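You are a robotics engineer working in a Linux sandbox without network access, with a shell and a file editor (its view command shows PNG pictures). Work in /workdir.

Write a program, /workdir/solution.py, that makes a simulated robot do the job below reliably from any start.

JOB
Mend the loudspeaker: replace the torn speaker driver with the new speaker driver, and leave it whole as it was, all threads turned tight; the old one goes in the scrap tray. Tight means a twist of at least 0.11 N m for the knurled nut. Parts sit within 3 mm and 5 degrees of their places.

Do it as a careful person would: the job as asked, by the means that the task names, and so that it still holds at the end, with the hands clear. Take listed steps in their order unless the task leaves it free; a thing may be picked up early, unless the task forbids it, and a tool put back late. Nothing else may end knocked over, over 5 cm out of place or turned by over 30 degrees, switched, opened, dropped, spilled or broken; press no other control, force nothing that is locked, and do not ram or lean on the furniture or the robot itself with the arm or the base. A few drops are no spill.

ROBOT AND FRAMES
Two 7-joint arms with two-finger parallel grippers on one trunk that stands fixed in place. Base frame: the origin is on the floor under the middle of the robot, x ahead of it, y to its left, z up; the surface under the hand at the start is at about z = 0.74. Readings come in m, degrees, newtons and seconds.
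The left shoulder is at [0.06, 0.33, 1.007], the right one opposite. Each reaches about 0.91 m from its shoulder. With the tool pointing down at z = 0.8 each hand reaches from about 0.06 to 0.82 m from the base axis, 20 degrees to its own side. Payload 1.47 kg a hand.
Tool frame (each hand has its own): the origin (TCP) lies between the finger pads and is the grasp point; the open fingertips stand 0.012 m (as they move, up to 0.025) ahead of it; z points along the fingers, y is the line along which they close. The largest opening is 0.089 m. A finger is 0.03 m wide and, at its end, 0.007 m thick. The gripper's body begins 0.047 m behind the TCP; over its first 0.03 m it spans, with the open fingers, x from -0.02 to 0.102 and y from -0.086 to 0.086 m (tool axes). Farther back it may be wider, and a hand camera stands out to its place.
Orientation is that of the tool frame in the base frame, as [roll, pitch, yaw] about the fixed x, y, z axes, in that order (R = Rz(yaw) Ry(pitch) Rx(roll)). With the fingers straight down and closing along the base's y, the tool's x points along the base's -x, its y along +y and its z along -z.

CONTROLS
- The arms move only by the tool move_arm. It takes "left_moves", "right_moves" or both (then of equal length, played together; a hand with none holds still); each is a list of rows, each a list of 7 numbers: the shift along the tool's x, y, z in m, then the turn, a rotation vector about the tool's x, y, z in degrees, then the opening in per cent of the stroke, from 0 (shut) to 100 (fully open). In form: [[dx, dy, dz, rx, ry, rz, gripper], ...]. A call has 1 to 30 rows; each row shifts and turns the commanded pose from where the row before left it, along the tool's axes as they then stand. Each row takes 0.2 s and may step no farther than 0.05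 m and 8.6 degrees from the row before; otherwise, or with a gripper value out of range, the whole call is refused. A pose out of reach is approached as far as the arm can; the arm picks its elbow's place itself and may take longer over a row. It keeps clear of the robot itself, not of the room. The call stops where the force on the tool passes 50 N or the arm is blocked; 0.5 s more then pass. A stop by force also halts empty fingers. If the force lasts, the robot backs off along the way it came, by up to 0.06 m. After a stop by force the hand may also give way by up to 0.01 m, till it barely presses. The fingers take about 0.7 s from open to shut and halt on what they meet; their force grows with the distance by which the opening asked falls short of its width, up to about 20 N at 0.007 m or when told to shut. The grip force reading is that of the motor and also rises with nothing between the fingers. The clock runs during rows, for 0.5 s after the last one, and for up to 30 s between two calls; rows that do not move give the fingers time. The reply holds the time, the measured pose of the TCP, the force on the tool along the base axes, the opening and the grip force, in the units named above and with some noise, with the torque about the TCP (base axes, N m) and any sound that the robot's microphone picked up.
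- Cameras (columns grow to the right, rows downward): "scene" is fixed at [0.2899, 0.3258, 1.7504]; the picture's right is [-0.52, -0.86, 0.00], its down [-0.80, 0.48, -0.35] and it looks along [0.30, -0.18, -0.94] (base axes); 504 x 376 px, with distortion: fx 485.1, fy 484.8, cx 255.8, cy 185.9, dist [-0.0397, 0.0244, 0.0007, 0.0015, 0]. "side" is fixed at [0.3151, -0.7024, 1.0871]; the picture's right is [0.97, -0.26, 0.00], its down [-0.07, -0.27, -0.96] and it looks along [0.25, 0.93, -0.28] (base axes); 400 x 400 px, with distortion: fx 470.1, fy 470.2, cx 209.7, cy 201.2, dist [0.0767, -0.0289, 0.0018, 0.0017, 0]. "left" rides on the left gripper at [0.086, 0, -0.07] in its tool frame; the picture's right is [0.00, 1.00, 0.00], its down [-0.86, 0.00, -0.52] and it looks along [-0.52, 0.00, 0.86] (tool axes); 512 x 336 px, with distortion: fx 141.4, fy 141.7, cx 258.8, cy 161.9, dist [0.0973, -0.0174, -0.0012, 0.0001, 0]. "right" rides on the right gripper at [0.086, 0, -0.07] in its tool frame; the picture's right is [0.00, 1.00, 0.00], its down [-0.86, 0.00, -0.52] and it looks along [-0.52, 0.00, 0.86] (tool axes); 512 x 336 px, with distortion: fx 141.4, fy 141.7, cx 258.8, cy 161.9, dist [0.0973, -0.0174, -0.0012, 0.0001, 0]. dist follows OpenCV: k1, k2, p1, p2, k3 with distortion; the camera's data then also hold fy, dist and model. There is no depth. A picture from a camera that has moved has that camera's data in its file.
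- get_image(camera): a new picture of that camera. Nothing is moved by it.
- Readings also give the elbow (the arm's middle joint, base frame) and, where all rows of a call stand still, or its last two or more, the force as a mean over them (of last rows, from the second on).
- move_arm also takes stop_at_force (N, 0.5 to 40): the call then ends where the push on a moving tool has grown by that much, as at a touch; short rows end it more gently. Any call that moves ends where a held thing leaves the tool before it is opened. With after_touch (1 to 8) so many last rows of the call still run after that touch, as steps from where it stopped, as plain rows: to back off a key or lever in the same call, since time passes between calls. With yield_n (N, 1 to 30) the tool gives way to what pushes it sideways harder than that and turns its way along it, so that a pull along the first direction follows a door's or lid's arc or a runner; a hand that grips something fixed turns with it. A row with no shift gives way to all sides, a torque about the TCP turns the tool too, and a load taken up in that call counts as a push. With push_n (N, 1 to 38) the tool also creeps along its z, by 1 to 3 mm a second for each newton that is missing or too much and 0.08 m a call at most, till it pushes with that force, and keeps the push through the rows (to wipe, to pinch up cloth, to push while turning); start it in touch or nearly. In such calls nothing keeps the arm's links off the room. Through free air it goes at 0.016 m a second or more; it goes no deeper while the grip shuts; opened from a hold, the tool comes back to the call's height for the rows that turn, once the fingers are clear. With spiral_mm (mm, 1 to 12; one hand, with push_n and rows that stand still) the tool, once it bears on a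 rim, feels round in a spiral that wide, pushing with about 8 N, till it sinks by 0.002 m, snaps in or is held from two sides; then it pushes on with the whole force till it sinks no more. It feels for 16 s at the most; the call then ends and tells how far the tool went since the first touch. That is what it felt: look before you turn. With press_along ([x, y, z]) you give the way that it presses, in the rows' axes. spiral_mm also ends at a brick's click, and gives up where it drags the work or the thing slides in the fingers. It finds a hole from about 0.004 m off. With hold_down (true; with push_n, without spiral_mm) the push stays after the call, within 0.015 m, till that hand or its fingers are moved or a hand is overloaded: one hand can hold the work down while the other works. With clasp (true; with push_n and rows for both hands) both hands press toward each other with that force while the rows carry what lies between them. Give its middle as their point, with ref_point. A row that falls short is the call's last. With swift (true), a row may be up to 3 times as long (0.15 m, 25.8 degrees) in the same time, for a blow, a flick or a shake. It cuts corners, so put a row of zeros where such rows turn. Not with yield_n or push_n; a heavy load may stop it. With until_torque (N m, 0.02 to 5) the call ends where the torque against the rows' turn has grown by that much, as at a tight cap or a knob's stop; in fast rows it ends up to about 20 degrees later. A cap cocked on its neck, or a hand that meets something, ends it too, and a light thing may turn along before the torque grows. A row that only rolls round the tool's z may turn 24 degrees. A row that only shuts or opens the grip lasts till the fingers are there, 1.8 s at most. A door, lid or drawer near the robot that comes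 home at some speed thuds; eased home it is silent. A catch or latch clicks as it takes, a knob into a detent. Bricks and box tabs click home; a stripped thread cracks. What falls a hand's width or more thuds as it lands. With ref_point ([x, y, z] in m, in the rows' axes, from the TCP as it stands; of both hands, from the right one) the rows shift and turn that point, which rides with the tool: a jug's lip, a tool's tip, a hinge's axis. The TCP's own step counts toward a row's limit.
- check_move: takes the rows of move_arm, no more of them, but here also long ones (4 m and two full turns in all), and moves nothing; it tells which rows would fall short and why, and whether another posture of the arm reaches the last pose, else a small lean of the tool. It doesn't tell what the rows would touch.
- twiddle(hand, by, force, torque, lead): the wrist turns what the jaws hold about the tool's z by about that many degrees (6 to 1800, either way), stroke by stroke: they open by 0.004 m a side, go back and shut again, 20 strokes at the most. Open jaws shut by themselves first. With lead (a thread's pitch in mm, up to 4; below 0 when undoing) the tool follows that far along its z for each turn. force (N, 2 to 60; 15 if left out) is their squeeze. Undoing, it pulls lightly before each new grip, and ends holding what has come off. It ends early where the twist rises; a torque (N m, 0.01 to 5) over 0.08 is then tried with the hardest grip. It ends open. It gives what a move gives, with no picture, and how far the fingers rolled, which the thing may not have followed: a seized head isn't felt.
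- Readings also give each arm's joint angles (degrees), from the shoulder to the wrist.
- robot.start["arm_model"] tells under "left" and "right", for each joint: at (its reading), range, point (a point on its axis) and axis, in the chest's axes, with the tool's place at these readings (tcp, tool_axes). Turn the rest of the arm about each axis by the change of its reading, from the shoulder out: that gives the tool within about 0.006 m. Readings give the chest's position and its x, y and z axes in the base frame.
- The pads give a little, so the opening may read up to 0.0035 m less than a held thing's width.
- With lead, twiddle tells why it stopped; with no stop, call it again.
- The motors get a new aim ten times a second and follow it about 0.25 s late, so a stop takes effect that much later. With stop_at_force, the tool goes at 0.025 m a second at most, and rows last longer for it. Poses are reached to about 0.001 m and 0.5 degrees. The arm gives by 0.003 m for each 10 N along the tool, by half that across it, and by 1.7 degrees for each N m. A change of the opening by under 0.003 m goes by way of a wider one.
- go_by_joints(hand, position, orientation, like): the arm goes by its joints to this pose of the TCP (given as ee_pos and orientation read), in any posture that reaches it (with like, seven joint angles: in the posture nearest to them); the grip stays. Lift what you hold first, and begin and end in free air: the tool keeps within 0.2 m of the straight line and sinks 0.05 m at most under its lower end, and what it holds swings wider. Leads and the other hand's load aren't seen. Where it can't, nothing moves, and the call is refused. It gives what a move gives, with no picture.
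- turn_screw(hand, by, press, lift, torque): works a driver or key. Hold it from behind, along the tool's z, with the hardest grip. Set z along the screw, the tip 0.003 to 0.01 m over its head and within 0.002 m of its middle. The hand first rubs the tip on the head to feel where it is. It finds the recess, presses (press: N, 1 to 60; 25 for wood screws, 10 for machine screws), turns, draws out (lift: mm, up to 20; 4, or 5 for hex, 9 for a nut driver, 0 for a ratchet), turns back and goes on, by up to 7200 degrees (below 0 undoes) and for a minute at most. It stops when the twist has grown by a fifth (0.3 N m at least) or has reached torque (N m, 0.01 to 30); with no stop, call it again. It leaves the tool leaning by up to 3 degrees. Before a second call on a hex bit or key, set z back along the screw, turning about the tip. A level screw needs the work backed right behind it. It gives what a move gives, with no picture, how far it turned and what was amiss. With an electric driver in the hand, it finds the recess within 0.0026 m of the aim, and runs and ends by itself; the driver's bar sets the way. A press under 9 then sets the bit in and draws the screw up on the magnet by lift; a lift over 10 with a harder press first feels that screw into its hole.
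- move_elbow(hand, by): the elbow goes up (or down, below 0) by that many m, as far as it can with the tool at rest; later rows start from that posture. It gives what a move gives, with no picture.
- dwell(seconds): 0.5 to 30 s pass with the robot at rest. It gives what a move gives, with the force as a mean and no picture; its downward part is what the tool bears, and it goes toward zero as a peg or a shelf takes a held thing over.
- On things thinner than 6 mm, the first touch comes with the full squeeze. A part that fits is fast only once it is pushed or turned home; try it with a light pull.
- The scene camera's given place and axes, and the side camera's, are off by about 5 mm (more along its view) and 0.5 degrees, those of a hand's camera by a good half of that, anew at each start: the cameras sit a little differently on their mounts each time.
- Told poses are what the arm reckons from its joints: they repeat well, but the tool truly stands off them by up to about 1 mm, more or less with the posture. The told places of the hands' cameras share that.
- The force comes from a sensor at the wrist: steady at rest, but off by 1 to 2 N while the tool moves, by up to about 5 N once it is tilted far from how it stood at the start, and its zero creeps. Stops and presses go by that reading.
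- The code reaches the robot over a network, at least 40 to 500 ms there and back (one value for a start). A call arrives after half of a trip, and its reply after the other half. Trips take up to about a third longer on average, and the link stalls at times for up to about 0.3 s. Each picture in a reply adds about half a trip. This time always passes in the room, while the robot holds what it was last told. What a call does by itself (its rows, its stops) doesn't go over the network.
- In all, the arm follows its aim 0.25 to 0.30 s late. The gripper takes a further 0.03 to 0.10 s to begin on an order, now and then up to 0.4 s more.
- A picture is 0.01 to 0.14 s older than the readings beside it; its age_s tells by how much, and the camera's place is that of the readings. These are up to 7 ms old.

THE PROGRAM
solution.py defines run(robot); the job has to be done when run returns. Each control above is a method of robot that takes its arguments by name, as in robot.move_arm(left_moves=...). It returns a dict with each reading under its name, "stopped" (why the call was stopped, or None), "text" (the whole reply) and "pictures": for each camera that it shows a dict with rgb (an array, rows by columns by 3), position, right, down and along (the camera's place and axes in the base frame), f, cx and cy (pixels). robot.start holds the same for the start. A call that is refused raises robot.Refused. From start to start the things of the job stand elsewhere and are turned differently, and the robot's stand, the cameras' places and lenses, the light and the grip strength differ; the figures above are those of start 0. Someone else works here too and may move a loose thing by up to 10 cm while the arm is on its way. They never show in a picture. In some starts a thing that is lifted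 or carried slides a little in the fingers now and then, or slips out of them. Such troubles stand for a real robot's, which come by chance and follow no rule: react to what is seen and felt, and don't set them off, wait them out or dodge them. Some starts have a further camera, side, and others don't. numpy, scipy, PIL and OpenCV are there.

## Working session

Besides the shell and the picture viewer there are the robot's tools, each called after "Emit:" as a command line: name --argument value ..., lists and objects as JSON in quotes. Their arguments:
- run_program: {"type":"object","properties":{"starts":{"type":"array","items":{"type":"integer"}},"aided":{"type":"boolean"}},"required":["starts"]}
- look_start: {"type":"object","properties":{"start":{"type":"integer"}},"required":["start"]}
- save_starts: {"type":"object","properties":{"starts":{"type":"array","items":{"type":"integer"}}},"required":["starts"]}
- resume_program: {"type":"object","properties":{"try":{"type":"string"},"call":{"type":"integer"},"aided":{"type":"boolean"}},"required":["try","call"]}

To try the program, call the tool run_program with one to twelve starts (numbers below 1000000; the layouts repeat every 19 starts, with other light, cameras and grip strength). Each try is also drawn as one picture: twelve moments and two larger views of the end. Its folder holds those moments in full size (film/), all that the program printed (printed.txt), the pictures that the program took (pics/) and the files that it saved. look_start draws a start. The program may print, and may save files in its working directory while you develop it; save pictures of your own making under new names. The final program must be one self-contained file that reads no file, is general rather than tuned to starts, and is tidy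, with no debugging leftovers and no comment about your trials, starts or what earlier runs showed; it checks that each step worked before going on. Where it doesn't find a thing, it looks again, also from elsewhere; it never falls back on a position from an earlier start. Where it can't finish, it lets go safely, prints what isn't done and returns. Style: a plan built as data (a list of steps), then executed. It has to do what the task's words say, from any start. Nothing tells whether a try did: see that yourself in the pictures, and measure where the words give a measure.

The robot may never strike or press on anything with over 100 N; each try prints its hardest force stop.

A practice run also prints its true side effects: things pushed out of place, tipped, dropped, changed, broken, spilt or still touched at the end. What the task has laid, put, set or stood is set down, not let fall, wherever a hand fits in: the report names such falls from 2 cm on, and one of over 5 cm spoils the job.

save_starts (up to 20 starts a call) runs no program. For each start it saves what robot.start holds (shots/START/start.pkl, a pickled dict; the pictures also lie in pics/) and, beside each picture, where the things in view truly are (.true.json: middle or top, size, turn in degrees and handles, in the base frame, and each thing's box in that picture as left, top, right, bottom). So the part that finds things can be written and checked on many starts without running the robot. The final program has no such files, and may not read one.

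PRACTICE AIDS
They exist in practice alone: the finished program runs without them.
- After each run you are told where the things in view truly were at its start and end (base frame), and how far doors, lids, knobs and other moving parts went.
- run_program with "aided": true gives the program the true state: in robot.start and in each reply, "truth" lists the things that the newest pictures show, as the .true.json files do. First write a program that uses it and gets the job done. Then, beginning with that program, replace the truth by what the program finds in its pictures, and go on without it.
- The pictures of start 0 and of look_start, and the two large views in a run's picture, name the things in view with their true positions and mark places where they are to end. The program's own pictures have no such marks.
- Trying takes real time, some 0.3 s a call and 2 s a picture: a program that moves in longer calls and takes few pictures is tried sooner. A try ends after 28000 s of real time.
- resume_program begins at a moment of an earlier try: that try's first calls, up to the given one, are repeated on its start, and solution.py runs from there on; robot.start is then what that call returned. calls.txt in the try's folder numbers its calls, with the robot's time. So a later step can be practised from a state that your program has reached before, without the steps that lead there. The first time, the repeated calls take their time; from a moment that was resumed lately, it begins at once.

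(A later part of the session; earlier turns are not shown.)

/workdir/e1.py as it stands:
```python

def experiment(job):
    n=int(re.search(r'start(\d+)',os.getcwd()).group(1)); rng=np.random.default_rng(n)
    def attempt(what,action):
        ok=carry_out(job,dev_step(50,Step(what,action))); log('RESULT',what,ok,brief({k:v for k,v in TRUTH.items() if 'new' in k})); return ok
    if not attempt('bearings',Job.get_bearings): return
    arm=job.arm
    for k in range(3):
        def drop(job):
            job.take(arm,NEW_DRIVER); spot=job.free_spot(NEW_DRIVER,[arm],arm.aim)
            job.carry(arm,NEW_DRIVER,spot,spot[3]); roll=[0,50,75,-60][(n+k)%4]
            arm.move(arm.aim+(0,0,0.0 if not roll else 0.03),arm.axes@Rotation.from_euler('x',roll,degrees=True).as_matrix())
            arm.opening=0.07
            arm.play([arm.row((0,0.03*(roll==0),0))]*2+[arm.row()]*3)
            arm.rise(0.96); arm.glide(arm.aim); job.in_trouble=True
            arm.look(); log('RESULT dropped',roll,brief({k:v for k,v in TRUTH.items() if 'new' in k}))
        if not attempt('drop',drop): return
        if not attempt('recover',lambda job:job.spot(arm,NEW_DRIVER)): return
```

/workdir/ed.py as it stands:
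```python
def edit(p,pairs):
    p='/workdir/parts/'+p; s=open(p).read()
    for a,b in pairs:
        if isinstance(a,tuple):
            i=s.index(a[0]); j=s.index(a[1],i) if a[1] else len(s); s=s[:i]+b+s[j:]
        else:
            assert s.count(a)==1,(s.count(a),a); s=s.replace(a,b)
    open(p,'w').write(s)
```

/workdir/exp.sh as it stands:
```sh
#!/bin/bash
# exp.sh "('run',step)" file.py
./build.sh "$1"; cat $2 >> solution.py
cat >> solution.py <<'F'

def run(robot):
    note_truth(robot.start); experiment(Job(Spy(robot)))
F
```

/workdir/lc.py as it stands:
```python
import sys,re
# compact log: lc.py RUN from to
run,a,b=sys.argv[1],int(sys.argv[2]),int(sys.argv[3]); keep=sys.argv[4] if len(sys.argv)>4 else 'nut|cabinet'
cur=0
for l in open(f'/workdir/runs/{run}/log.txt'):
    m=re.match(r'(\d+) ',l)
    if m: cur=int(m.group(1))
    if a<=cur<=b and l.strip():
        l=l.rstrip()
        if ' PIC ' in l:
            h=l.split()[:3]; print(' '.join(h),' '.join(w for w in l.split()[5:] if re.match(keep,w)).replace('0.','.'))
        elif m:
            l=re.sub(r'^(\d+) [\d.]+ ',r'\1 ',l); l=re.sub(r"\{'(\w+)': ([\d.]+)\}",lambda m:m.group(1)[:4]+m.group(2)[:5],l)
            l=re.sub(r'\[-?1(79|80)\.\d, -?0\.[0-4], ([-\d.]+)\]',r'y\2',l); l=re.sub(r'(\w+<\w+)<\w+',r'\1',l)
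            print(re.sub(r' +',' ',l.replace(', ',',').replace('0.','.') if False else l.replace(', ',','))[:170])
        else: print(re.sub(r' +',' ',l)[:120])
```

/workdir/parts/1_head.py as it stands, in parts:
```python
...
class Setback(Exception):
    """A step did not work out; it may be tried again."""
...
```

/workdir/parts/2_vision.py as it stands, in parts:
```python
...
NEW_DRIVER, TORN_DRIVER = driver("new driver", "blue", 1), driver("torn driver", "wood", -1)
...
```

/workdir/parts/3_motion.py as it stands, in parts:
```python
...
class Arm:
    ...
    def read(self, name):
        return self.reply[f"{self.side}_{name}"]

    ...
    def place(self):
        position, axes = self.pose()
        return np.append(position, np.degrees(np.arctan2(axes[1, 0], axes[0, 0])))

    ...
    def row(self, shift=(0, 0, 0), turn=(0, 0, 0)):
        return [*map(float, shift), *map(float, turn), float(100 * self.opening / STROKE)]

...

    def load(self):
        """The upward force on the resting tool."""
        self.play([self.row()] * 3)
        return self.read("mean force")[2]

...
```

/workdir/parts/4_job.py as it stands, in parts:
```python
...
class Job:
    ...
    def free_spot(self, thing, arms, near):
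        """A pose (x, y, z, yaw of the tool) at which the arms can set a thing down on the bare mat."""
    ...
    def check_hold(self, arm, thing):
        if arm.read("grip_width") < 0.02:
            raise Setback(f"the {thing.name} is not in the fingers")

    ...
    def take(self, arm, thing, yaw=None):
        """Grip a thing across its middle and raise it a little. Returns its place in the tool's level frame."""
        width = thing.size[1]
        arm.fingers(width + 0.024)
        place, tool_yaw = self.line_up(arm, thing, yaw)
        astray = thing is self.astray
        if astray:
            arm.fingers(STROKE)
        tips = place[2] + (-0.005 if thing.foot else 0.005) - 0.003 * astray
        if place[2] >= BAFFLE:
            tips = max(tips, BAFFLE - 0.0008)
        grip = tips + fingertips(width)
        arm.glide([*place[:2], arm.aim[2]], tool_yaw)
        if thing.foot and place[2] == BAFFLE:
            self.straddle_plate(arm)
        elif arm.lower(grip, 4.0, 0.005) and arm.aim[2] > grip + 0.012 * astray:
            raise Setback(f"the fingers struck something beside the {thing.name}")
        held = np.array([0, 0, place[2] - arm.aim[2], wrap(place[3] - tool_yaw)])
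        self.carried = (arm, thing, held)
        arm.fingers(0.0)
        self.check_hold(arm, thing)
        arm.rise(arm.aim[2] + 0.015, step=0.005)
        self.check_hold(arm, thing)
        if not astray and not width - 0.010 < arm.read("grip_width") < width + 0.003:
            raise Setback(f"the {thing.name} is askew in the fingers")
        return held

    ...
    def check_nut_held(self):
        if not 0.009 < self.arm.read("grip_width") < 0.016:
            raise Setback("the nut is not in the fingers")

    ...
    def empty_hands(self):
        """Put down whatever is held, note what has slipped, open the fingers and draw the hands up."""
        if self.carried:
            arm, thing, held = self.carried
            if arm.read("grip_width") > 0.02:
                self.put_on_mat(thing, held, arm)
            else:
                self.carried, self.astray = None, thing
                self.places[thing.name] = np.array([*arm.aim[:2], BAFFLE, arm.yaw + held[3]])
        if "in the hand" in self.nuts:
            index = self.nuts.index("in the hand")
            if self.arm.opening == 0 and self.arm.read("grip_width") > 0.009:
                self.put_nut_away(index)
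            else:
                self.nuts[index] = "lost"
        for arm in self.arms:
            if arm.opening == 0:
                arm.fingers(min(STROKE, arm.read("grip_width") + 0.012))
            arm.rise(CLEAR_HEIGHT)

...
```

Emit:
run_program --starts '[0,1,3,4,5,7,8,9,11,12,13,15]' --aided true

```text
start 0: the program ran to its end; ended at 376 s after 255 calls; force stops 0; side effects: none; picture: runs/038_start0/film.png
truly, at the start (base frame, m): loudspeaker cabinet middle [0.588, 0.153, 0.783], turned -124.0 degrees; new speaker driver middle [0.548, 0.477, 0.765], turned 170.0 degrees; speaker grille middle [0.606, 0.18, 0.828], turned -124.0 degrees; speaker scrap top [0.593, -0.145, 0.744], turned -104.0 degrees; spares tray middle [0.562, 0.416, 0.747], turned -80.0 degrees; scrap tray middle [0.593, -0.145, 0.754], turned -104.0 degrees
truly, at the end (base frame, m): loudspeaker cabinet middle [0.588, 0.153, 0.783], turned -124.0 degrees; new speaker driver middle [0.45, 0.37, 0.763], turned 118.0 degrees; speaker grille middle [0.606, 0.18, 0.828], turned -124.0 degrees; speaker scrap top [0.593, -0.145, 0.744], turned -104.0 degrees; spares tray middle [0.565, 0.416, 0.747], turned -81.0 degrees; control knob middle [0.645, 0.66, 0.756], turned -40.0 degrees; fuse cap middle [0.697, 0.67, 0.761], turned -90.0 degrees; screening can middle [0.75, 0.657, 0.778], turned -90.0 degrees; pilot bulb middle [0.6, 0.66, 0.765], turned -90.0 degrees; fittings board middle [0.675, 0.705, 0.75], turned -90.0 degrees; control knob middle [0.647, 0.705, 0.756], turned -125.0 degrees; screening can middle [0.75, 0.705, 0.778], turned -90.0 degrees; smoothing capacitor middle [0.697, 0.735, 0.778], turned -90.0 degrees; control knob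 middle [0.645, 0.75, 0.756], turned -70.0 degrees; screening can middle [0.75, 0.753, 0.778], turned -90.0 degrees; cartridge fuse middle [0.6, 0.75, 0.764], turned -90.0 degrees
Setback while trying to drop: the new driver does not lie as it should.
Setback while trying to recover: the new driver does not come to rest where it should.
Setback while trying to recover: the new driver does not come to rest where it should.
Setback while trying to recover: the new driver does not come to rest where it should.
Setback while trying to recover: the new driver does not come to rest where it should.
Setback while trying to recover: the new driver does not come to rest where it should.
Setback while trying to recover: the new driver does not come to rest where it should.

start 1: the program ran to its end; ended at 167 s after 100 calls; force stops 0; side effects: none; picture: runs/038_start1/film.png
truly, at the start (base frame, m): loudspeaker cabinet middle [0.717, 0.173, 0.783], turned -94.0 degrees; new speaker driver middle [0.497, 0.45, 0.761], turned 15.0 degrees; speaker grille middle [0.719, 0.205, 0.828], turned -94.0 degrees; speaker scrap top [0.597, -0.167, 0.744], turned -69.0 degrees; scrap tray middle [0.597, -0.167, 0.754], turned -69.0 degrees
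truly, at the end (base frame, m): loudspeaker cabinet middle [0.717, 0.173, 0.783], turned -94.0 degrees; new speaker driver middle [0.504, 0.341, 0.761], turned -20.0 degrees; speaker grille middle [0.719, 0.205, 0.828], turned -94.0 degrees; speaker scrap top [0.597, -0.167, 0.744], turned -69.0 degrees; spares tray middle [0.649, 0.476, 0.747], turned -106.0 degrees; pilot bulb middle [0.65, 0.66, 0.765], turned -90.0 degrees; control knob middle [0.695, 0.66, 0.756], turned -40.0 degrees; cartridge fuse middle [0.65, 0.75, 0.764], turned -90.0 degrees; control knob middle [0.697, 0.705, 0.756], turned -125.0 degrees; fittings board middle [0.725, 0.705, 0.75], turned -90.0 degrees; control knob middle [0.695, 0.75, 0.756], turned -70.0 degrees; fuse cap middle [0.747, 0.67, 0.761], turned -90.0 degrees
Setback while trying to recover: the new driver does not come to rest where it should.
Setback while trying to recover: the new driver does not come to rest where it should.
Setback while trying to recover: the new driver does not come to rest where it should.
Setback while trying to recover: the new driver does not come to rest where it should.
Setback while trying to recover: the new driver does not come to rest where it should.
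Setback while trying to recover: the new driver does not come to rest where it should.

start 3: the program ran to its end; ended at 156 s after 100 calls; force stops 0; side effects: none; picture: runs/038_start3/film.png
truly, at the start (base frame, m): loudspeaker cabinet middle [0.616, 0.158, 0.783], turned -132.0 degrees; new speaker driver middle [0.771, 0.427, 0.761], turned 99.0 degrees; speaker grille middle [0.638, 0.182, 0.828], turned -132.0 degrees; speaker scrap top [0.617, -0.114, 0.744], turned -107.0 degrees; scrap tray middle [0.617, -0.114, 0.754], turned -107.0 degrees; spares tray middle [0.613, 0.468, 0.747], turned -96.0 degrees
truly, at the end (base frame, m): loudspeaker cabinet middle [0.616, 0.158, 0.783], turned -132.0 degrees; new speaker driver middle [0.588, 0.353, 0.763], turned -38.0 degrees; speaker grille middle [0.638, 0.182, 0.828], turned -132.0 degrees; speaker scrap top [0.617, -0.114, 0.744], turned -107.0 degrees; spares tray middle [0.613, 0.472, 0.747], turned -97.0 degrees; loudspeaker leaflet middle [0.947, 0.24, 0.873], turned -86.0 degrees; control knob middle [0.745, 0.66, 0.756], turned -40.0 degrees; pilot bulb middle [0.7, 0.66, 0.765], turned -90.0 degrees; fuse cap middle [0.797, 0.67, 0.761], turned -90.0 degrees; screening can middle [0.85, 0.657, 0.778], turned -90.0 degrees; control knob middle [0.747, 0.705, 0.756], turned -125.0 degrees; fittings board middle [0.775, 0.705, 0.75], turned -90.0 degrees; screening can middle [0.85, 0.705, 0.778], turned -90.0 degrees; smoothing capacitor middle [0.797, 0.735, 0.778], turned -90.0 degrees; control knob middle [0.745, 0.75, 0.756], turned -70.0 degrees
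Setback while trying to recover: the new driver does not come to rest where it should.
Setback while trying to recover: the new driver does not come to rest where it should.
Setback while trying to recover: the new driver does not come to rest where it should.
Setback while trying to recover: the new driver does not come to rest where it should.
Setback while trying to recover: the new driver does not come to rest where it should.
Setback while trying to recover: there is no room on the mat for the new driver.

start 4: the program ran to its end; ended at 179 s after 137 calls; force stops 0; side effects: none; picture: runs/038_start4/film.png
truly, at the start (base frame, m): loudspeaker cabinet middle [0.465, 0.17, 0.783], turned -112.0 degrees; new speaker driver middle [0.486, 0.511, 0.761], turned -107.0 degrees; speaker grille middle [0.477, 0.199, 0.828], turned -112.0 degrees; speaker scrap top [0.558, -0.128, 0.744], turned -84.0 degrees; spares tray middle [0.617, 0.431, 0.747], turned -84.0 degrees; scrap tray middle [0.558, -0.128, 0.754], turned -84.0 degrees; pilot bulb middle [0.6, 0.66, 0.765], turned -90.0 degrees
truly, at the end (base frame, m): loudspeaker cabinet middle [0.465, 0.17, 0.783], turned -112.0 degrees; new speaker driver middle [0.374, 0.401, 0.763], turned -90.0 degrees; speaker grille middle [0.477, 0.199, 0.828], turned -112.0 degrees; speaker scrap top [0.558, -0.128, 0.744], turned -84.0 degrees; loudspeaker leaflet middle [0.824, 0.163, 0.873], turned -95.0 degrees; spares tray middle [0.617, 0.431, 0.747], turned -84.0 degrees; scrap tray middle [0.558, -0.128, 0.754], turned -84.0 degrees; control knob middle [0.645, 0.66, 0.756], turned -40.0 degrees; screening can middle [0.75, 0.657, 0.778], turned -90.0 degrees; pilot bulb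 middle [0.6, 0.66, 0.765], turned -90.0 degrees; fuse cap middle [0.697, 0.67, 0.761], turned -90.0 degrees; screen cloth middle [0.809, -0.172, 0.753], its own corners [[0.691, -0.276, 0.741], [0.902, -0.276, 0.741], [0.919, -0.079, 0.744], [0.701, -0.074, 0.742]], 43% lying open
Setback while trying to recover: the new driver does not come to rest where it should.
Setback while trying to recover: the new driver does not come to rest where it should.
Setback while trying to recover: the new driver does not come to rest where it should.
Setback while trying to recover: the new driver does not come to rest where it should.
Setback while trying to recover: the new driver does not come to rest where it should.
Setback while trying to recover: there is no room on the mat for the new driver.

start 5: the program ran to its end; ended at 483 s after 256 calls; force stops 0; side effects: speaker new on the floor; speaker new was dropped, not set down; picture: runs/038_start5/film.png
truly, at the start (base frame, m): loudspeaker cabinet middle [0.583, 0.189, 0.783], turned -102.0 degrees; new speaker driver middle [0.552, 0.443, 0.765], turned -76.0 degrees; speaker grille middle [0.59, 0.22, 0.828], turned -102.0 degrees; speaker scrap top [0.522, -0.099, 0.744], turned -129.0 degrees; scrap tray middle [0.522, -0.099, 0.754], turned -129.0 degrees; spares tray middle [0.531, 0.489, 0.747], turned -85.0 degrees; screen cloth middle [0.809, -0.122, 0.753], its own corners [[0.691, -0.226, 0.741], [0.902, -0.226, 0.741], [0.919, -0.029, 0.744], [0.701, -0.024, 0.742]], 43% lying open; loudspeaker leaflet middle [0.825, 0.339, 0.873], turned -100.0 degrees; red loom middle [0.62, -0.336, 0.743]; pilot bulb middle [0.6, 0.71, 0.765], turned -90.0 degrees
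truly, at the end (base frame, m): loudspeaker cabinet middle [0.583, 0.189, 0.783], turned -102.0 degrees; new speaker driver middle [-0.007, 0.314, 0.023], turned -58.0 degrees; speaker grille middle [0.59, 0.22, 0.828], turned -102.0 degrees; speaker scrap top [0.522, -0.099, 0.744], turned -129.0 degrees; control knob middle [0.645, 0.71, 0.756], turned -40.0 degrees; fuse cap middle [0.697, 0.72, 0.761], turned -90.0 degrees; pilot bulb middle [0.6, 0.71, 0.765], turned -90.0 degrees; screening can middle [0.75, 0.707, 0.778], turned -90.0 degrees; control knob middle [0.647, 0.755, 0.756], turned -125.0 degrees; fittings board middle [0.675, 0.755, 0.75], turned -90.0 degrees; spares tray middle [0.531, 0.489, 0.747], turned -85.0 degrees; screening can middle [0.75, 0.755, 0.778], turned -90.0 degrees; smoothing capacitor middle [0.697, 0.785, 0.778], turned -90.0 degrees; control knob middle [0.645, 0.8, 0.756], turned -70.0 degrees; screening can middle [0.75, 0.803, 0.778], turned -90.0 degrees; loudspeaker leaflet middle [0.828, 0.338, 0.873], turned -100.0 degrees
Setback while trying to recover: the new driver does not come to rest where it should.
Setback while trying to recover: the new driver does not come to rest where it should.
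Setback while trying to recover: the new driver does not come to rest where it should.
Setback while trying to recover: the new driver does not come to rest where it should.
Setback while trying to recover: the new driver does not come to rest where it should.
Setback while trying to recover: the new driver does not come to rest where it should.

start 7: the program ran to its end; ended at 160 s after 104 calls; force stops 0; side effects: none; picture: runs/038_start7/film.png
truly, at the start (base frame, m): loudspeaker cabinet middle [0.55, 0.23, 0.783], turned -120.0 degrees; new speaker driver middle [0.753, 0.416, 0.761], turned 136.0 degrees; speaker grille middle [0.566, 0.257, 0.828], turned -120.0 degrees; speaker scrap top [0.698, -0.047, 0.744], turned -87.0 degrees; scrap tray middle [0.698, -0.047, 0.754], turned -87.0 degrees; spares tray middle [0.661, 0.521, 0.747], turned -106.0 degrees
truly, at the end (base frame, m): loudspeaker cabinet middle [0.55, 0.23, 0.783], turned -120.0 degrees; new speaker driver middle [0.732, 0.204, 0.761], turned 121.0 degrees; speaker grille middle [0.566, 0.257, 0.828], turned -120.0 degrees; speaker scrap top [0.698, -0.047, 0.744], turned -87.0 degrees; scrap tray middle [0.698, -0.047, 0.754], turned -87.0 degrees; red loom middle [0.72, -0.336, 0.743]; red plug middle [0.697, -0.418, 0.745], turned -85.0 degrees; red plug middle [0.743, -0.418, 0.745], turned -95.0 degrees; yellow loom middle [0.82, -0.336, 0.743]; yellow plug middle [0.797, -0.418, 0.745], turned -76.0 degrees; screen cloth middle [0.909, -0.122, 0.753], its own corners [[0.791, -0.226, 0.741], [1.002, -0.226, 0.741], [1.019, -0.029, 0.744], [0.801, -0.024, 0.742]], 43% lying open; yellow plug middle [0.843, -0.418, 0.745], turned -109.0 degrees
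Setback while trying to recover: the new driver does not come to rest where it should.
Setback while trying to recover: the new driver does not come to rest where it should.
Setback while trying to recover: the new driver does not come to rest where it should.
Setback while trying to recover: the new driver does not come to rest where it should.
Setback while trying to recover: the new driver does not come to rest where it should.
Setback while trying to recover: the new driver does not come to rest where it should.

start 8: the program ran to its end; ended at 136 s after 91 calls; force stops 0; side effects: speaker new on the floor; picture: runs/038_start8/film.png
truly, at the start (base frame, m): loudspeaker cabinet middle [0.587, 0.216, 0.783], turned -63.0 degrees; new speaker driver middle [0.587, 0.535, 0.765], turned -75.0 degrees; speaker grille middle [0.572, 0.244, 0.828], turned -63.0 degrees; speaker scrap top [0.601, -0.059, 0.744], turned -89.0 degrees; scrap tray middle [0.601, -0.059, 0.754], turned -89.0 degrees; spares tray middle [0.621, 0.519, 0.747], turned -73.0 degrees
truly, at the end (base frame, m): loudspeaker cabinet middle [0.587, 0.216, 0.783], turned -63.0 degrees; new speaker driver middle [0.102, 0.401, 0.023], turned 167.0 degrees; speaker grille middle [0.572, 0.244, 0.828], turned -63.0 degrees; speaker scrap top [0.601, -0.059, 0.744], turned -89.0 degrees; scrap tray middle [0.601, -0.059, 0.754], turned -89.0 degrees; red loom middle [0.72, -0.336, 0.743]; red plug middle [0.697, -0.418, 0.745], turned -85.0 degrees; yellow loom middle [0.82, -0.336, 0.743]; red plug middle [0.743, -0.418, 0.745], turned -95.0 degrees; screen cloth middle [0.909, -0.122, 0.753], its own corners [[0.791, -0.226, 0.741], [1.002, -0.226, 0.741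], [1.019, -0.029, 0.744], [0.801, -0.024, 0.742]], 43% lying open
Setback while trying to recover: the new driver does not come to rest where it should.
Setback while trying to recover: the new driver does not come to rest where it should.
Setback while trying to recover: the new driver does not come to rest where it should.
Setback while trying to recover: the new driver does not come to rest where it should.
Setback while trying to recover: there is no room on the mat for the new driver.
Setback while trying to recover: there is no room on the mat for the new driver.

start 9: the program ran to its end; ended at 163 s after 107 calls; force stops 0; side effects: none; picture: runs/038_start9/film.png
truly, at the start (base frame, m): loudspeaker cabinet middle [0.54, 0.08, 0.783], turned -110.0 degrees; new speaker driver middle [0.606, 0.436, 0.765], turned -80.0 degrees; speaker grille middle [0.551, 0.11, 0.828], turned -110.0 degrees; speaker scrap top [0.597, -0.245, 0.744], turned -92.0 degrees; scrap tray middle [0.597, -0.245, 0.754], turned -92.0 degrees; spares tray middle [0.597, 0.383, 0.747], turned -70.0 degrees
truly, at the end (base frame, m): loudspeaker cabinet middle [0.54, 0.08, 0.783], turned -110.0 degrees; new speaker driver middle [0.476, 0.399, 0.763], turned 121.0 degrees; speaker grille middle [0.551, 0.11, 0.828], turned -110.0 degrees; speaker scrap top [0.597, -0.245, 0.744], turned -92.0 degrees; spares tray middle [0.597, 0.383, 0.747], turned -70.0 degrees; scrap tray middle [0.597, -0.245, 0.754], turned -92.0 degrees
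Setback while trying to recover: the new driver does not come to rest where it should.
Setback while trying to recover: the new driver does not come to rest where it should.
Setback while trying to recover: the new driver does not come to rest where it should.
Setback while trying to recover: the new driver does not come to rest where it should.
Setback while trying to recover: the new driver does not come to rest where it should.
Setback while trying to recover: the new driver does not come to rest where it should.

start 11: the program ran to its end; ended at 226 s after 153 calls; force stops 0; side effects: none; picture: runs/038_start11/film.png
truly, at the start (base frame, m): loudspeaker cabinet middle [0.672, 0.047, 0.783], turned -55.0 degrees; new speaker driver middle [0.743, 0.273, 0.761], turned 172.0 degrees; speaker grille middle [0.654, 0.074, 0.828], turned -55.0 degrees; speaker scrap top [0.636, -0.239, 0.744], turned -58.0 degrees
truly, at the end (base frame, m): loudspeaker cabinet middle [0.672, 0.047, 0.783], turned -55.0 degrees; new speaker driver middle [0.432, 0.375, 0.761], turned -112.0 degrees; speaker grille middle [0.654, 0.074, 0.828], turned -55.0 degrees; speaker scrap top [0.636, -0.239, 0.744], turned -58.0 degrees; spares tray middle [0.653, 0.342, 0.747], turned -106.0 degrees; pilot bulb middle [0.7, 0.56, 0.765], turned -90.0 degrees; control knob middle [0.745, 0.56, 0.756], turned -40.0 degrees; control knob middle [0.747, 0.605, 0.756], turned -125.0 degrees; fittings board middle [0.775, 0.605, 0.75], turned -90.0 degrees; control knob middle [0.745, 0.65, 0.756], turned -70.0 degrees; fuse cap middle [0.797, 0.57, 0.761], turned -90.0 degrees; smoothing capacitor middle [0.797, 0.635, 0.778], turned -90.0 degrees; screening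 can middle [0.85, 0.557, 0.778], turned -90.0 degrees; screening can middle [0.85, 0.605, 0.778], turned -90.0 degrees; screening can middle [0.85, 0.653, 0.778], turned -90.0 degrees
Setback while trying to drop: the new driver is not in the fingers.
Setback while trying to recover: the new driver does not come to rest where it should.
Setback while trying to recover: the new driver does not come to rest where it should.
Setback while trying to recover: the new driver does not come to rest where it should.
Setback while trying to recover: the new driver does not come to rest where it should.
Setback while trying to recover: the new driver does not come to rest where it should.
Setback while trying to recover: the new driver does not come to rest where it should.

start 12: the program ran to its end; ended at 171 s after 105 calls; force stops 0; side effects: none; picture: runs/038_start12/film.png
truly, at the start (base frame, m): loudspeaker cabinet middle [0.57, 0.087, 0.783], turned -100.0 degrees; new speaker driver middle [0.483, 0.42, 0.761], turned -38.0 degrees; speaker grille middle [0.576, 0.118, 0.828], turned -100.0 degrees; speaker scrap top [0.585, -0.19, 0.744], turned -103.0 degrees; scrap tray middle [0.585, -0.19, 0.754], turned -103.0 degrees; spares tray middle [0.675, 0.431, 0.747], turned -92.0 degrees
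truly, at the end (base frame, m): loudspeaker cabinet middle [0.57, 0.087, 0.783], turned -100.0 degrees; new speaker driver middle [0.393, 0.272, 0.761], turned 130.0 degrees; speaker grille middle [0.576, 0.118, 0.828], turned -100.0 degrees; speaker scrap top [0.585, -0.19, 0.744], turned -103.0 degrees; pilot bulb middle [0.65, 0.61, 0.765], turned -90.0 degrees; spares tray middle [0.675, 0.431, 0.747], turned -92.0 degrees; control knob middle [0.695, 0.61, 0.756], turned -40.0 degrees; control knob middle [0.697, 0.655, 0.756], turned -125.0 degrees; cartridge fuse middle [0.65, 0.7, 0.764], turned -90.0 degrees; fuse cap middle [0.747, 0.62, 0.761], turned -90.0 degrees; fittings board middle [0.725, 0.655, 0.75], turned -90.0 degrees; control knob middle [0.695, 0.7, 0.756], turned -70.0 degrees; smoothing capacitor middle [0.747, 0.685, 0.778], turned -90.0 degrees; screening can middle [0.8, 0.607, 0.778], turned -90.0 degrees; screening can middle [0.8, 0.655, 0.778], turned -90.0 degrees; screening can middle [0.8, 0.703, 0.778], turned -90.0 degrees
Setback while trying to recover: the new driver does not come to rest where it should.
Setback while trying to recover: the new driver does not come to rest where it should.
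Setback while trying to recover: the new driver does not come to rest where it should.
Setback while trying to recover: the new driver does not come to rest where it should.
Setback while trying to recover: the new driver does not come to rest where it should.
Setback while trying to recover: the new driver does not come to rest where it should.

start 13: the program ran to its end; ended at 171 s after 106 calls; force stops 0; side effects: none; picture: runs/038_start13/film.png
truly, at the start (base frame, m): loudspeaker cabinet middle [0.611, 0.114, 0.783], turned -110.0 degrees; new speaker driver middle [0.595, 0.455, 0.765], turned -21.0 degrees; speaker grille middle [0.622, 0.144, 0.828], turned -110.0 degrees; speaker scrap top [0.564, -0.222, 0.744], turned -104.0 degrees; scrap tray middle [0.564, -0.222, 0.754], turned -104.0 degrees; spares tray middle [0.628, 0.443, 0.747], turned -72.0 degrees
truly, at the end (base frame, m): loudspeaker cabinet middle [0.611, 0.114, 0.783], turned -110.0 degrees; new speaker driver middle [0.527, 0.397, 0.763], turned -80.0 degrees; speaker grille middle [0.622, 0.144, 0.828], turned -110.0 degrees; speaker scrap top [0.564, -0.222, 0.744], turned -104.0 degrees; spares tray middle [0.628, 0.443, 0.747], turned -72.0 degrees; loudspeaker leaflet middle [0.883, 0.171, 0.873], turned -97.0 degrees; control knob middle [0.695, 0.61, 0.756], turned -40.0 degrees; screening can middle [0.8, 0.607, 0.778], turned -90.0 degrees; fuse cap middle [0.747, 0.62, 0.761], turned -90.0 degrees; pilot bulb middle [0.65, 0.61, 0.765], turned -90.0 degrees; fittings board middle [0.725, 0.655, 0.75], turned -90.0 degrees; control knob middle [0.697, 0.655, 0.756], turned -125.0 degrees; screening can middle [0.8, 0.655, 0.778],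 turned -90.0 degrees; smoothing capacitor middle [0.747, 0.685, 0.778], turned -90.0 degrees; control knob middle [0.695, 0.7, 0.756], turned -70.0 degrees; screening can middle [0.8, 0.703, 0.778], turned -90.0 degrees
Setback while trying to recover: the new driver does not come to rest where it should.
Setback while trying to recover: the new driver does not come to rest where it should.
Setback while trying to recover: the new driver does not come to rest where it should.
Setback while trying to recover: the new driver does not come to rest where it should.
Setback while trying to recover: the new driver does not come to rest where it should.
Setback while trying to recover: the new driver does not come to rest where it should.

start 15: the program ran to its end; ended at 569 s after 309 calls; force stops 0; side effects: speaker new was dropped, not set down; picture: runs/038_start15/film.png
truly, at the start (base frame, m): loudspeaker cabinet middle [0.693, 0.145, 0.783], turned -53.0 degrees; new speaker driver middle [0.607, 0.427, 0.761], turned 35.0 degrees; speaker grille middle [0.674, 0.17, 0.828], turned -53.0 degrees; speaker scrap top [0.707, -0.165, 0.744], turned -97.0 degrees
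truly, at the end (base frame, m): loudspeaker cabinet middle [0.693, 0.145, 0.783], turned -53.0 degrees; new speaker driver middle [0.604, 0.456, 0.763], turned -78.0 degrees; speaker grille middle [0.674, 0.17, 0.828], turned -53.0 degrees; speaker scrap top [0.707, -0.165, 0.744], turned -97.0 degrees; spares tray middle [0.684, 0.416, 0.747], turned -126.0 degrees; pilot bulb middle [0.75, 0.66, 0.765], turned -90.0 degrees; control knob middle [0.795, 0.66, 0.756], turned -40.0 degrees; control knob middle [0.797, 0.705, 0.756], turned -125.0 degrees; fuse cap middle [0.847, 0.67, 0.761], turned -90.0 degrees; fittings board middle [0.825, 0.705, 0.75], turned -90.0 degrees; control knob middle [0.795, 0.75, 0.756], turned -70.0 degrees; screening can middle [0.9, 0.657, 0.778], turned -90.0 degrees; smoothing capacitor middle [0.847, 0.735, 0.778], turned -90.0 degrees; loudspeaker leaflet middle [0.953, 0.274, 0.873], turned -88.0 degrees
```

```bash
cd /workdir; grep -H "RESULT dropped" runs/038*/log.txt | sed 's/runs\/038_//; s/\/log.txt:RESULT dropped//' | cut -c1-90; n=$(grep -n -m1 '!!!!!' runs/038_start0/log.txt | cut -d: -f1); head -$n runs/038_start0/log.txt | grep -E "PIC|refine new" | grep -v "share 0.[012]" | tail -14 | cut -c1-170 | sed 's/cabinet:[^ ]* //; s/grille:[^ ]* //'; echo; n=$(grep -n -m1 '!!!!!' runs/038_start11/log.txt | cut -d: -f1); head -$n runs/038_start11/log.txt | tail -9 | cut -c1-190 | sed 's/cabinet:[^ ]* //; s/grille:[^ ]* //'
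```

```text
start0 0 new:[([0.487,0.467,0.767],-143.0,50)]
start0 50 new:[([0.45,0.37,0.763],117.0,75)]
start1 50 new:[([0.504,0.341,0.761],-20.0,0)]
start11 -60 new:[([0.432,0.375,0.761],-112.0,180)]
start12 0 new:[([0.393,0.272,0.761],130.0,180)]
start13 50 new:[([0.527,0.397,0.763],-80.0,75)]
start15 -60 new:[([0.544,0.362,0.763],90.0,75)]
start15 0 new:[([0.551,0.559,0.763],25.0,75)]
start15 50 new:[([0.597,0.454,0.763],-86.0,177)]
start3 -60 new:[([0.588,0.353,0.763],-38.0,176)]
start4 0 new:[([0.405,0.398,0.762],-58.0,0)]
start4 50 new:[([0.374,0.401,0.763],-90.0,75)]
start5 50 new:[([0.666,0.527,0.762],112.0,0)]
start5 75 new:[([0.722,0.501,0.761],81.0,180)]
start5 -60 new:[([-0.007,0.314,0.023],-58.0,75)]
start7 -60 new:[([0.732,0.204,0.761],121.0,0)]
start8 0 new:[([0.102,0.401,0.023],167.0,75)]
start9 50 new:[([0.476,0.399,0.763],121.0,75)]
     refine new driver [ 0.4943  0.457   0.7707 43.9228] tilt 0.0 share 0.38
124 PIC 23 left look<line_up<take new:[([0.488,0.467,0.767],-141.0,49)] grille:[([0.606,0.18,0.828],-124.0,0)]
129 PIC 24 left look<glance<spot new:[([0.488,0.467,0.767],-141.0,49)] grille:[([0.606,0.18,0.828],-124.0,0)]
     refine new driver [   0.4945    0.4563    0.7698 -137.5553] tilt 0.0 share 0.40
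134 PIC 25 left look<line_up<take new:[([0.488,0.467,0.767],-141.0,49)] grille:[([0.606,0.18,0.828],-124.0,0)]
139 PIC 26 left look<glance<spot new:[([0.488,0.467,0.767],-141.0,49)] grille:[([0.606,0.18,0.828],-124.0,0)]
     refine new driver [ 0.4936  0.4569  0.7703 44.7336] tilt 0.0 share 0.36
144 PIC 27 left look<line_up<take new:[([0.488,0.467,0.767],-141.0,49)] grille:[([0.606,0.18,0.828],-124.0,0)]
149 PIC 28 left look<glance<spot new:[([0.488,0.467,0.767],-141.0,49)] grille:[([0.606,0.18,0.828],-124.0,0)]
     refine new driver [ 0.4945  0.457   0.77   43.2262] tilt 0.0 share 0.36
154 PIC 29 left look<line_up<take new:[([0.488,0.467,0.767],-141.0,49)] grille:[([0.606,0.18,0.828],-124.0,0)]
159 PIC 30 left look<glance<spot new:[([0.488,0.467,0.767],-141.0,49)] grille:[([0.606,0.18,0.828],-124.0,0)]
     refine new driver [   0.4945    0.4566    0.77   -137.6907] tilt 0.0 share 0.39
164 PIC 31 left look<line_up<take new:[([0.488,0.467,0.767],-141.0,49)] grille:[([0.606,0.18,0.828],-124.0,0)]

52 71.1 l look<line_up<take  [0.7432, 0.2728, 0.8471] [-180.0, -0.1, -7.8] F [0.32, -0.05, -0.05] T 0.0 w 0.0759 0.1  
53 PIC 11 left look<line_up<take new:[([0.743,0.273,0.761],172.0,0)] grille:[([0.654,0.074,0.828],-55.0,0)]
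     refine new driver [ 0.743   0.2724  0.7707 -7.8191] tilt 0.0 share 0.99
54 72.1 l glide<take<drop  [0.7432, 0.2728, 0.8472] [-180.0, -0.1, -7.8] F [0.2, -0.1, -0.1] T 0.01 w 0.0759 0.0  
55 75.1 l lower<take<drop {'stop_at_force': 4.0} [0.7428, 0.272, 0.7881] [-180.0, 0.0, -7.8] F [0.4, -0.2, -0.2] T 0.01 w 0.0759 0.0  
56 76.8 l fingers<take<drop  [0.7429, 0.2726, 0.789] [-180.0, -0.1, -7.8] F [0.19, 0.03, -0.05] T 0.01 w 0.0519 26.7  
57 78.3 l rise<take<drop  [0.7435, 0.2709, 0.8062] [179.9, -0.3, -7.8] F [-0.5, -2.5, 3.4] T -0.01 w 0.0449 4.5  
58 79.5 l rise<carry<drop  [0.7379, 0.2719, 0.8142] [-180.0, 1.2, -7.8] F [-1.0, 0.6, -5.0] T 0.03 w 0.0 14.2  row 3 the held thing left the tool 
!!!!! Setback('the new driver is not in the fingers')
```

```bash
cd /workdir && python3 lc.py 036_start34 367 372 torn | cut -c1-150; python3 lc.py 037_start26 55 59 grille| cut -c1-150;  python3 lc.py 037_start42 306 313 new| cut -c1-150; grep -A8 "'drop'\|===== 50 drop" runs/038_start11/log.txt | head -0; python3 lc.py 038_start11 58 72 new | grep -v "share 0.[0-3]" | cut -c1-150; ls -d runs/*start11
```

```text
367 r glide<take [0.5404,-0.1676,0.8446] y90.3 F [0.2,0.6,0.0] T 0.0 w 0.0759 0.0
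368 r lower<take stop4.0 [0.5407,-0.168,0.786] y90.3 F [0.3,0.4,0.0] T 0.0 w 0.0759 0.0
369 r fingers<take [0.5408,-0.1679,0.7858] y90.3 F [-0.22,0.27,0.15] T 0.0 w 0.052 23.8
370 r rise<take [0.541,-0.1679,0.8013] y90.3 F [0.3,0.5,-1.4] T 0.0 w 0.052 24.0
371 r rise<carry [0.5404,-0.1679,0.9103] y90.3 F [0.5,0.4,-0.2] T -0.01 w 0.0 13.3 row 3 (right hand): the held thing left the tool
!!!!! Setback('the torn driver is not in the fingers')
372 l look<dev_pics [0.25,0.5498,1.0793] y-0.1 F [-0.27,0.56,-0.77] T -0.01 w 0.0704 0.1
55 l lower<take stop4.0 [0.5672,0.2594,0.8416] y60.1 F [-0.3,-0.7,0.0] T 0.0 w 0.0828 0.1
56 l fingers<take [0.567,0.2594,0.8418] y60.1 F [-0.09,-0.53,0.27] T 0.03 w 0.0588 24.8
57 l rise<take [0.5665,0.2597,0.8567] y60.1 F [0.1,-0.8,-0.8] T -0.01 w 0.0588 24.9 ['heard: pop']
58 l rise<carry [0.5671,0.2596,0.9108] y60.1 F [0.1,-0.5,0.1] T 0.0 w 0.0 18.0 row 2 the held thing left the tool
!!!!! Setback('the grille is not in the fingers')
59 l look<dev_pics [0.5671,0.2595,0.9108] y60.1 F [0.04,-0.5,-0.06] T 0.0 w 0.0 19.0
306 l glide<take [0.4865,0.5109,0.8475] y72.6 F [0.1,-0.1,0.0] T 0.01 w 0.0764 0.0
307 l lower<take stop4.0 [0.4863,0.5109,0.7886] y72.6 F [0.2,0.2,0.4] T 0.01 w 0.0764 0.0
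308 l fingers<take [0.4865,0.5109,0.7887] y72.6 F [0.25,0.17,0.25] T 0.02 w 0.052 28.3
309 l rise<take [0.4859,0.5109,0.8038] y72.6 F [0.1,0.1,-1.4] T 0.01 w 0.052 28.0
310 l rise<carry [0.4865,0.511,0.9103] y72.6 F [0.2,0.2,-1.2] T 0.01 w 0.052 27.5
311 l rise<hover [0.4856,0.511,0.9104] y72.6 F [0.06,0.2,-1.25] T 0.01 w 0.052 27.4
312 l glide<hover [0.4859,0.5113,0.9105] y106.5 F [-0.1,0.1,-1.3] T 0.02 w 0.052 27.9
313 l glide<hover [0.3826,0.3244,0.9112] y78.9 F [0.1,-0.1,0.7] T 0.02 w 0.0 15.1 row 8 the held thing left the tool ['heard: thud']
!!!!! Setback('the left arm was stopped in row 8 (left hand): the held thing left the tool; the commanded pose is now th
58 l rise<carry [0.7379,0.2719,0.8142] [-180.0,1.2,-7.8] F [-1.0,0.6,-5.0] T 0.03 w 0.0 14.2 row 3 the held thing left the tool
!!!!! Setback('the new driver is not in the fingers')
59 l look<dev_pics [0.742,0.2714,0.8266] y-7.8 F [0.05,-0.04,-0.45] T 0.01 w 0.0 13.7
60 PIC 12 new:[([.743,.269,.762],172.0,0)]
61 PIC 13 new:[([.743,.269,.762],172.0,0)]
62 l fingers<empty_hands [0.7418,0.2715,0.8263] y-7.8 F [0.24,-0.04,-0.3] T 0.01 w 0.0121 0.0
63 l rise<empty_hands [0.7417,0.2722,0.9083] y-7.8 F [0.2,0.1,-0.2] T 0.0 w 0.0121 0.1
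64 l glide<hover [0.7417,0.272,0.9098] y56.5 F [0.1,0.2,-0.4] T 0.01 w 0.0121 0.1
65 l glide<hover [0.6207,0.0514,0.9661] y35.1 F [0.3,-0.3,-0.4] T 0.0 w 0.0121 0.1
66 l glide<hover [0.6207,0.0514,0.965] y35.2 F [0.32,0.03,-0.33] T 0.01 w 0.0121 0.0
67 l travel<hover [0.6217,0.0515,0.9648] y35.2 F [0.2,0.2,-0.4] T 0.0 w 0.0121 0.1
68 l look<glance [0.6217,0.0515,0.965] y35.2 F [0.14,0.07,-0.4] T 0.0 w 0.0121 0.0
69 PIC 14 new:[([.743,.269,.762],172.0,0)]
 search cabinet [ 0.6541 0.0734 0.815 -55.0815] 0.65
 refine cabinet [ 0.6543 0.0736 0.8139 -55.0426] tilt 0.0 share 0.84
70 l fingers<take [0.6217,0.0515,0.965] y35.0 F [0.19,-0.02,-0.31] T 0.01 w 0.0759 0.0
71 l glide<hover [0.7362,0.231,0.9653] y82.2 F [0.1,-0.4,-0.2] T 0.0 w 0.0759 0.1
72 l look<glance [0.736,0.2324,0.9657] y82.1 F [0.2,0.05,-0.31] T 0.01 w 0.0759 0.0
runs/015_start11
runs/038_start11
```

```bash
cd /workdir && cat > e_.py <<'EOF'
from ed import edit
edit('4_job.py',[
("tips = place[2] + (-0.005 if thing.foot else 0.005) - 0.003 * astray","tips = place[2] + (-0.007 if thing.foot else 0.005) - 0.003 * astray"),
("""        if arm.read("grip_width") < 0.02:
            raise Setback(f"the {thing.name} is not in the fingers")""","""        if not arm.holds(0.02):
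            raise Setback(f"the {thing.name} is not in the fingers")"""),
("""            if arm.read("grip_width") > 0.02:
                self.put_on_mat""","""            if arm.holds(0.02):
                self.put_on_mat"""),
("""            if self.arm.opening == 0 and self.arm.read("grip_width") > 0.009:""","""            if self.arm.holds(0.009):"""),
("""        if not 0.009 < self.arm.read("grip_width") < 0.016:""","""        if not self.arm.holds(0.009) or self.arm.holds(0.016):"""),
])
edit('3_motion.py',[("""    def load(self):""",'''    def holds(self, width):
        """Whether the fingers are shut on something wider than this."""
        return self.opening == 0 and self.read("grip_width") > width

    def load(self):''')])
EOF
python3 e_.py
python3 - <<'EOF'
s=open('/workdir/e1.py').read()
s=s.replace("spot=job.free_spot(NEW_DRIVER,[arm],arm.aim)","spot=job.free_spot(NEW_DRIVER,[arm],np.array([0.9,0.3]))")
s=s.replace("arm.row((0,0.03*(roll==0),0))","arm.row((0,0.01*(roll==0),0))")
s=s.replace("[0,50,75,-60]","[0,50,-60]").replace("(n+k)%4","(n+k)%3").replace("0.0 if not roll else 0.03","0.0 if not roll else -0.01")
open('/workdir/e1.py','w').write(s)
EOF
./exp.sh None e1.py
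```

```text
(no output)
```

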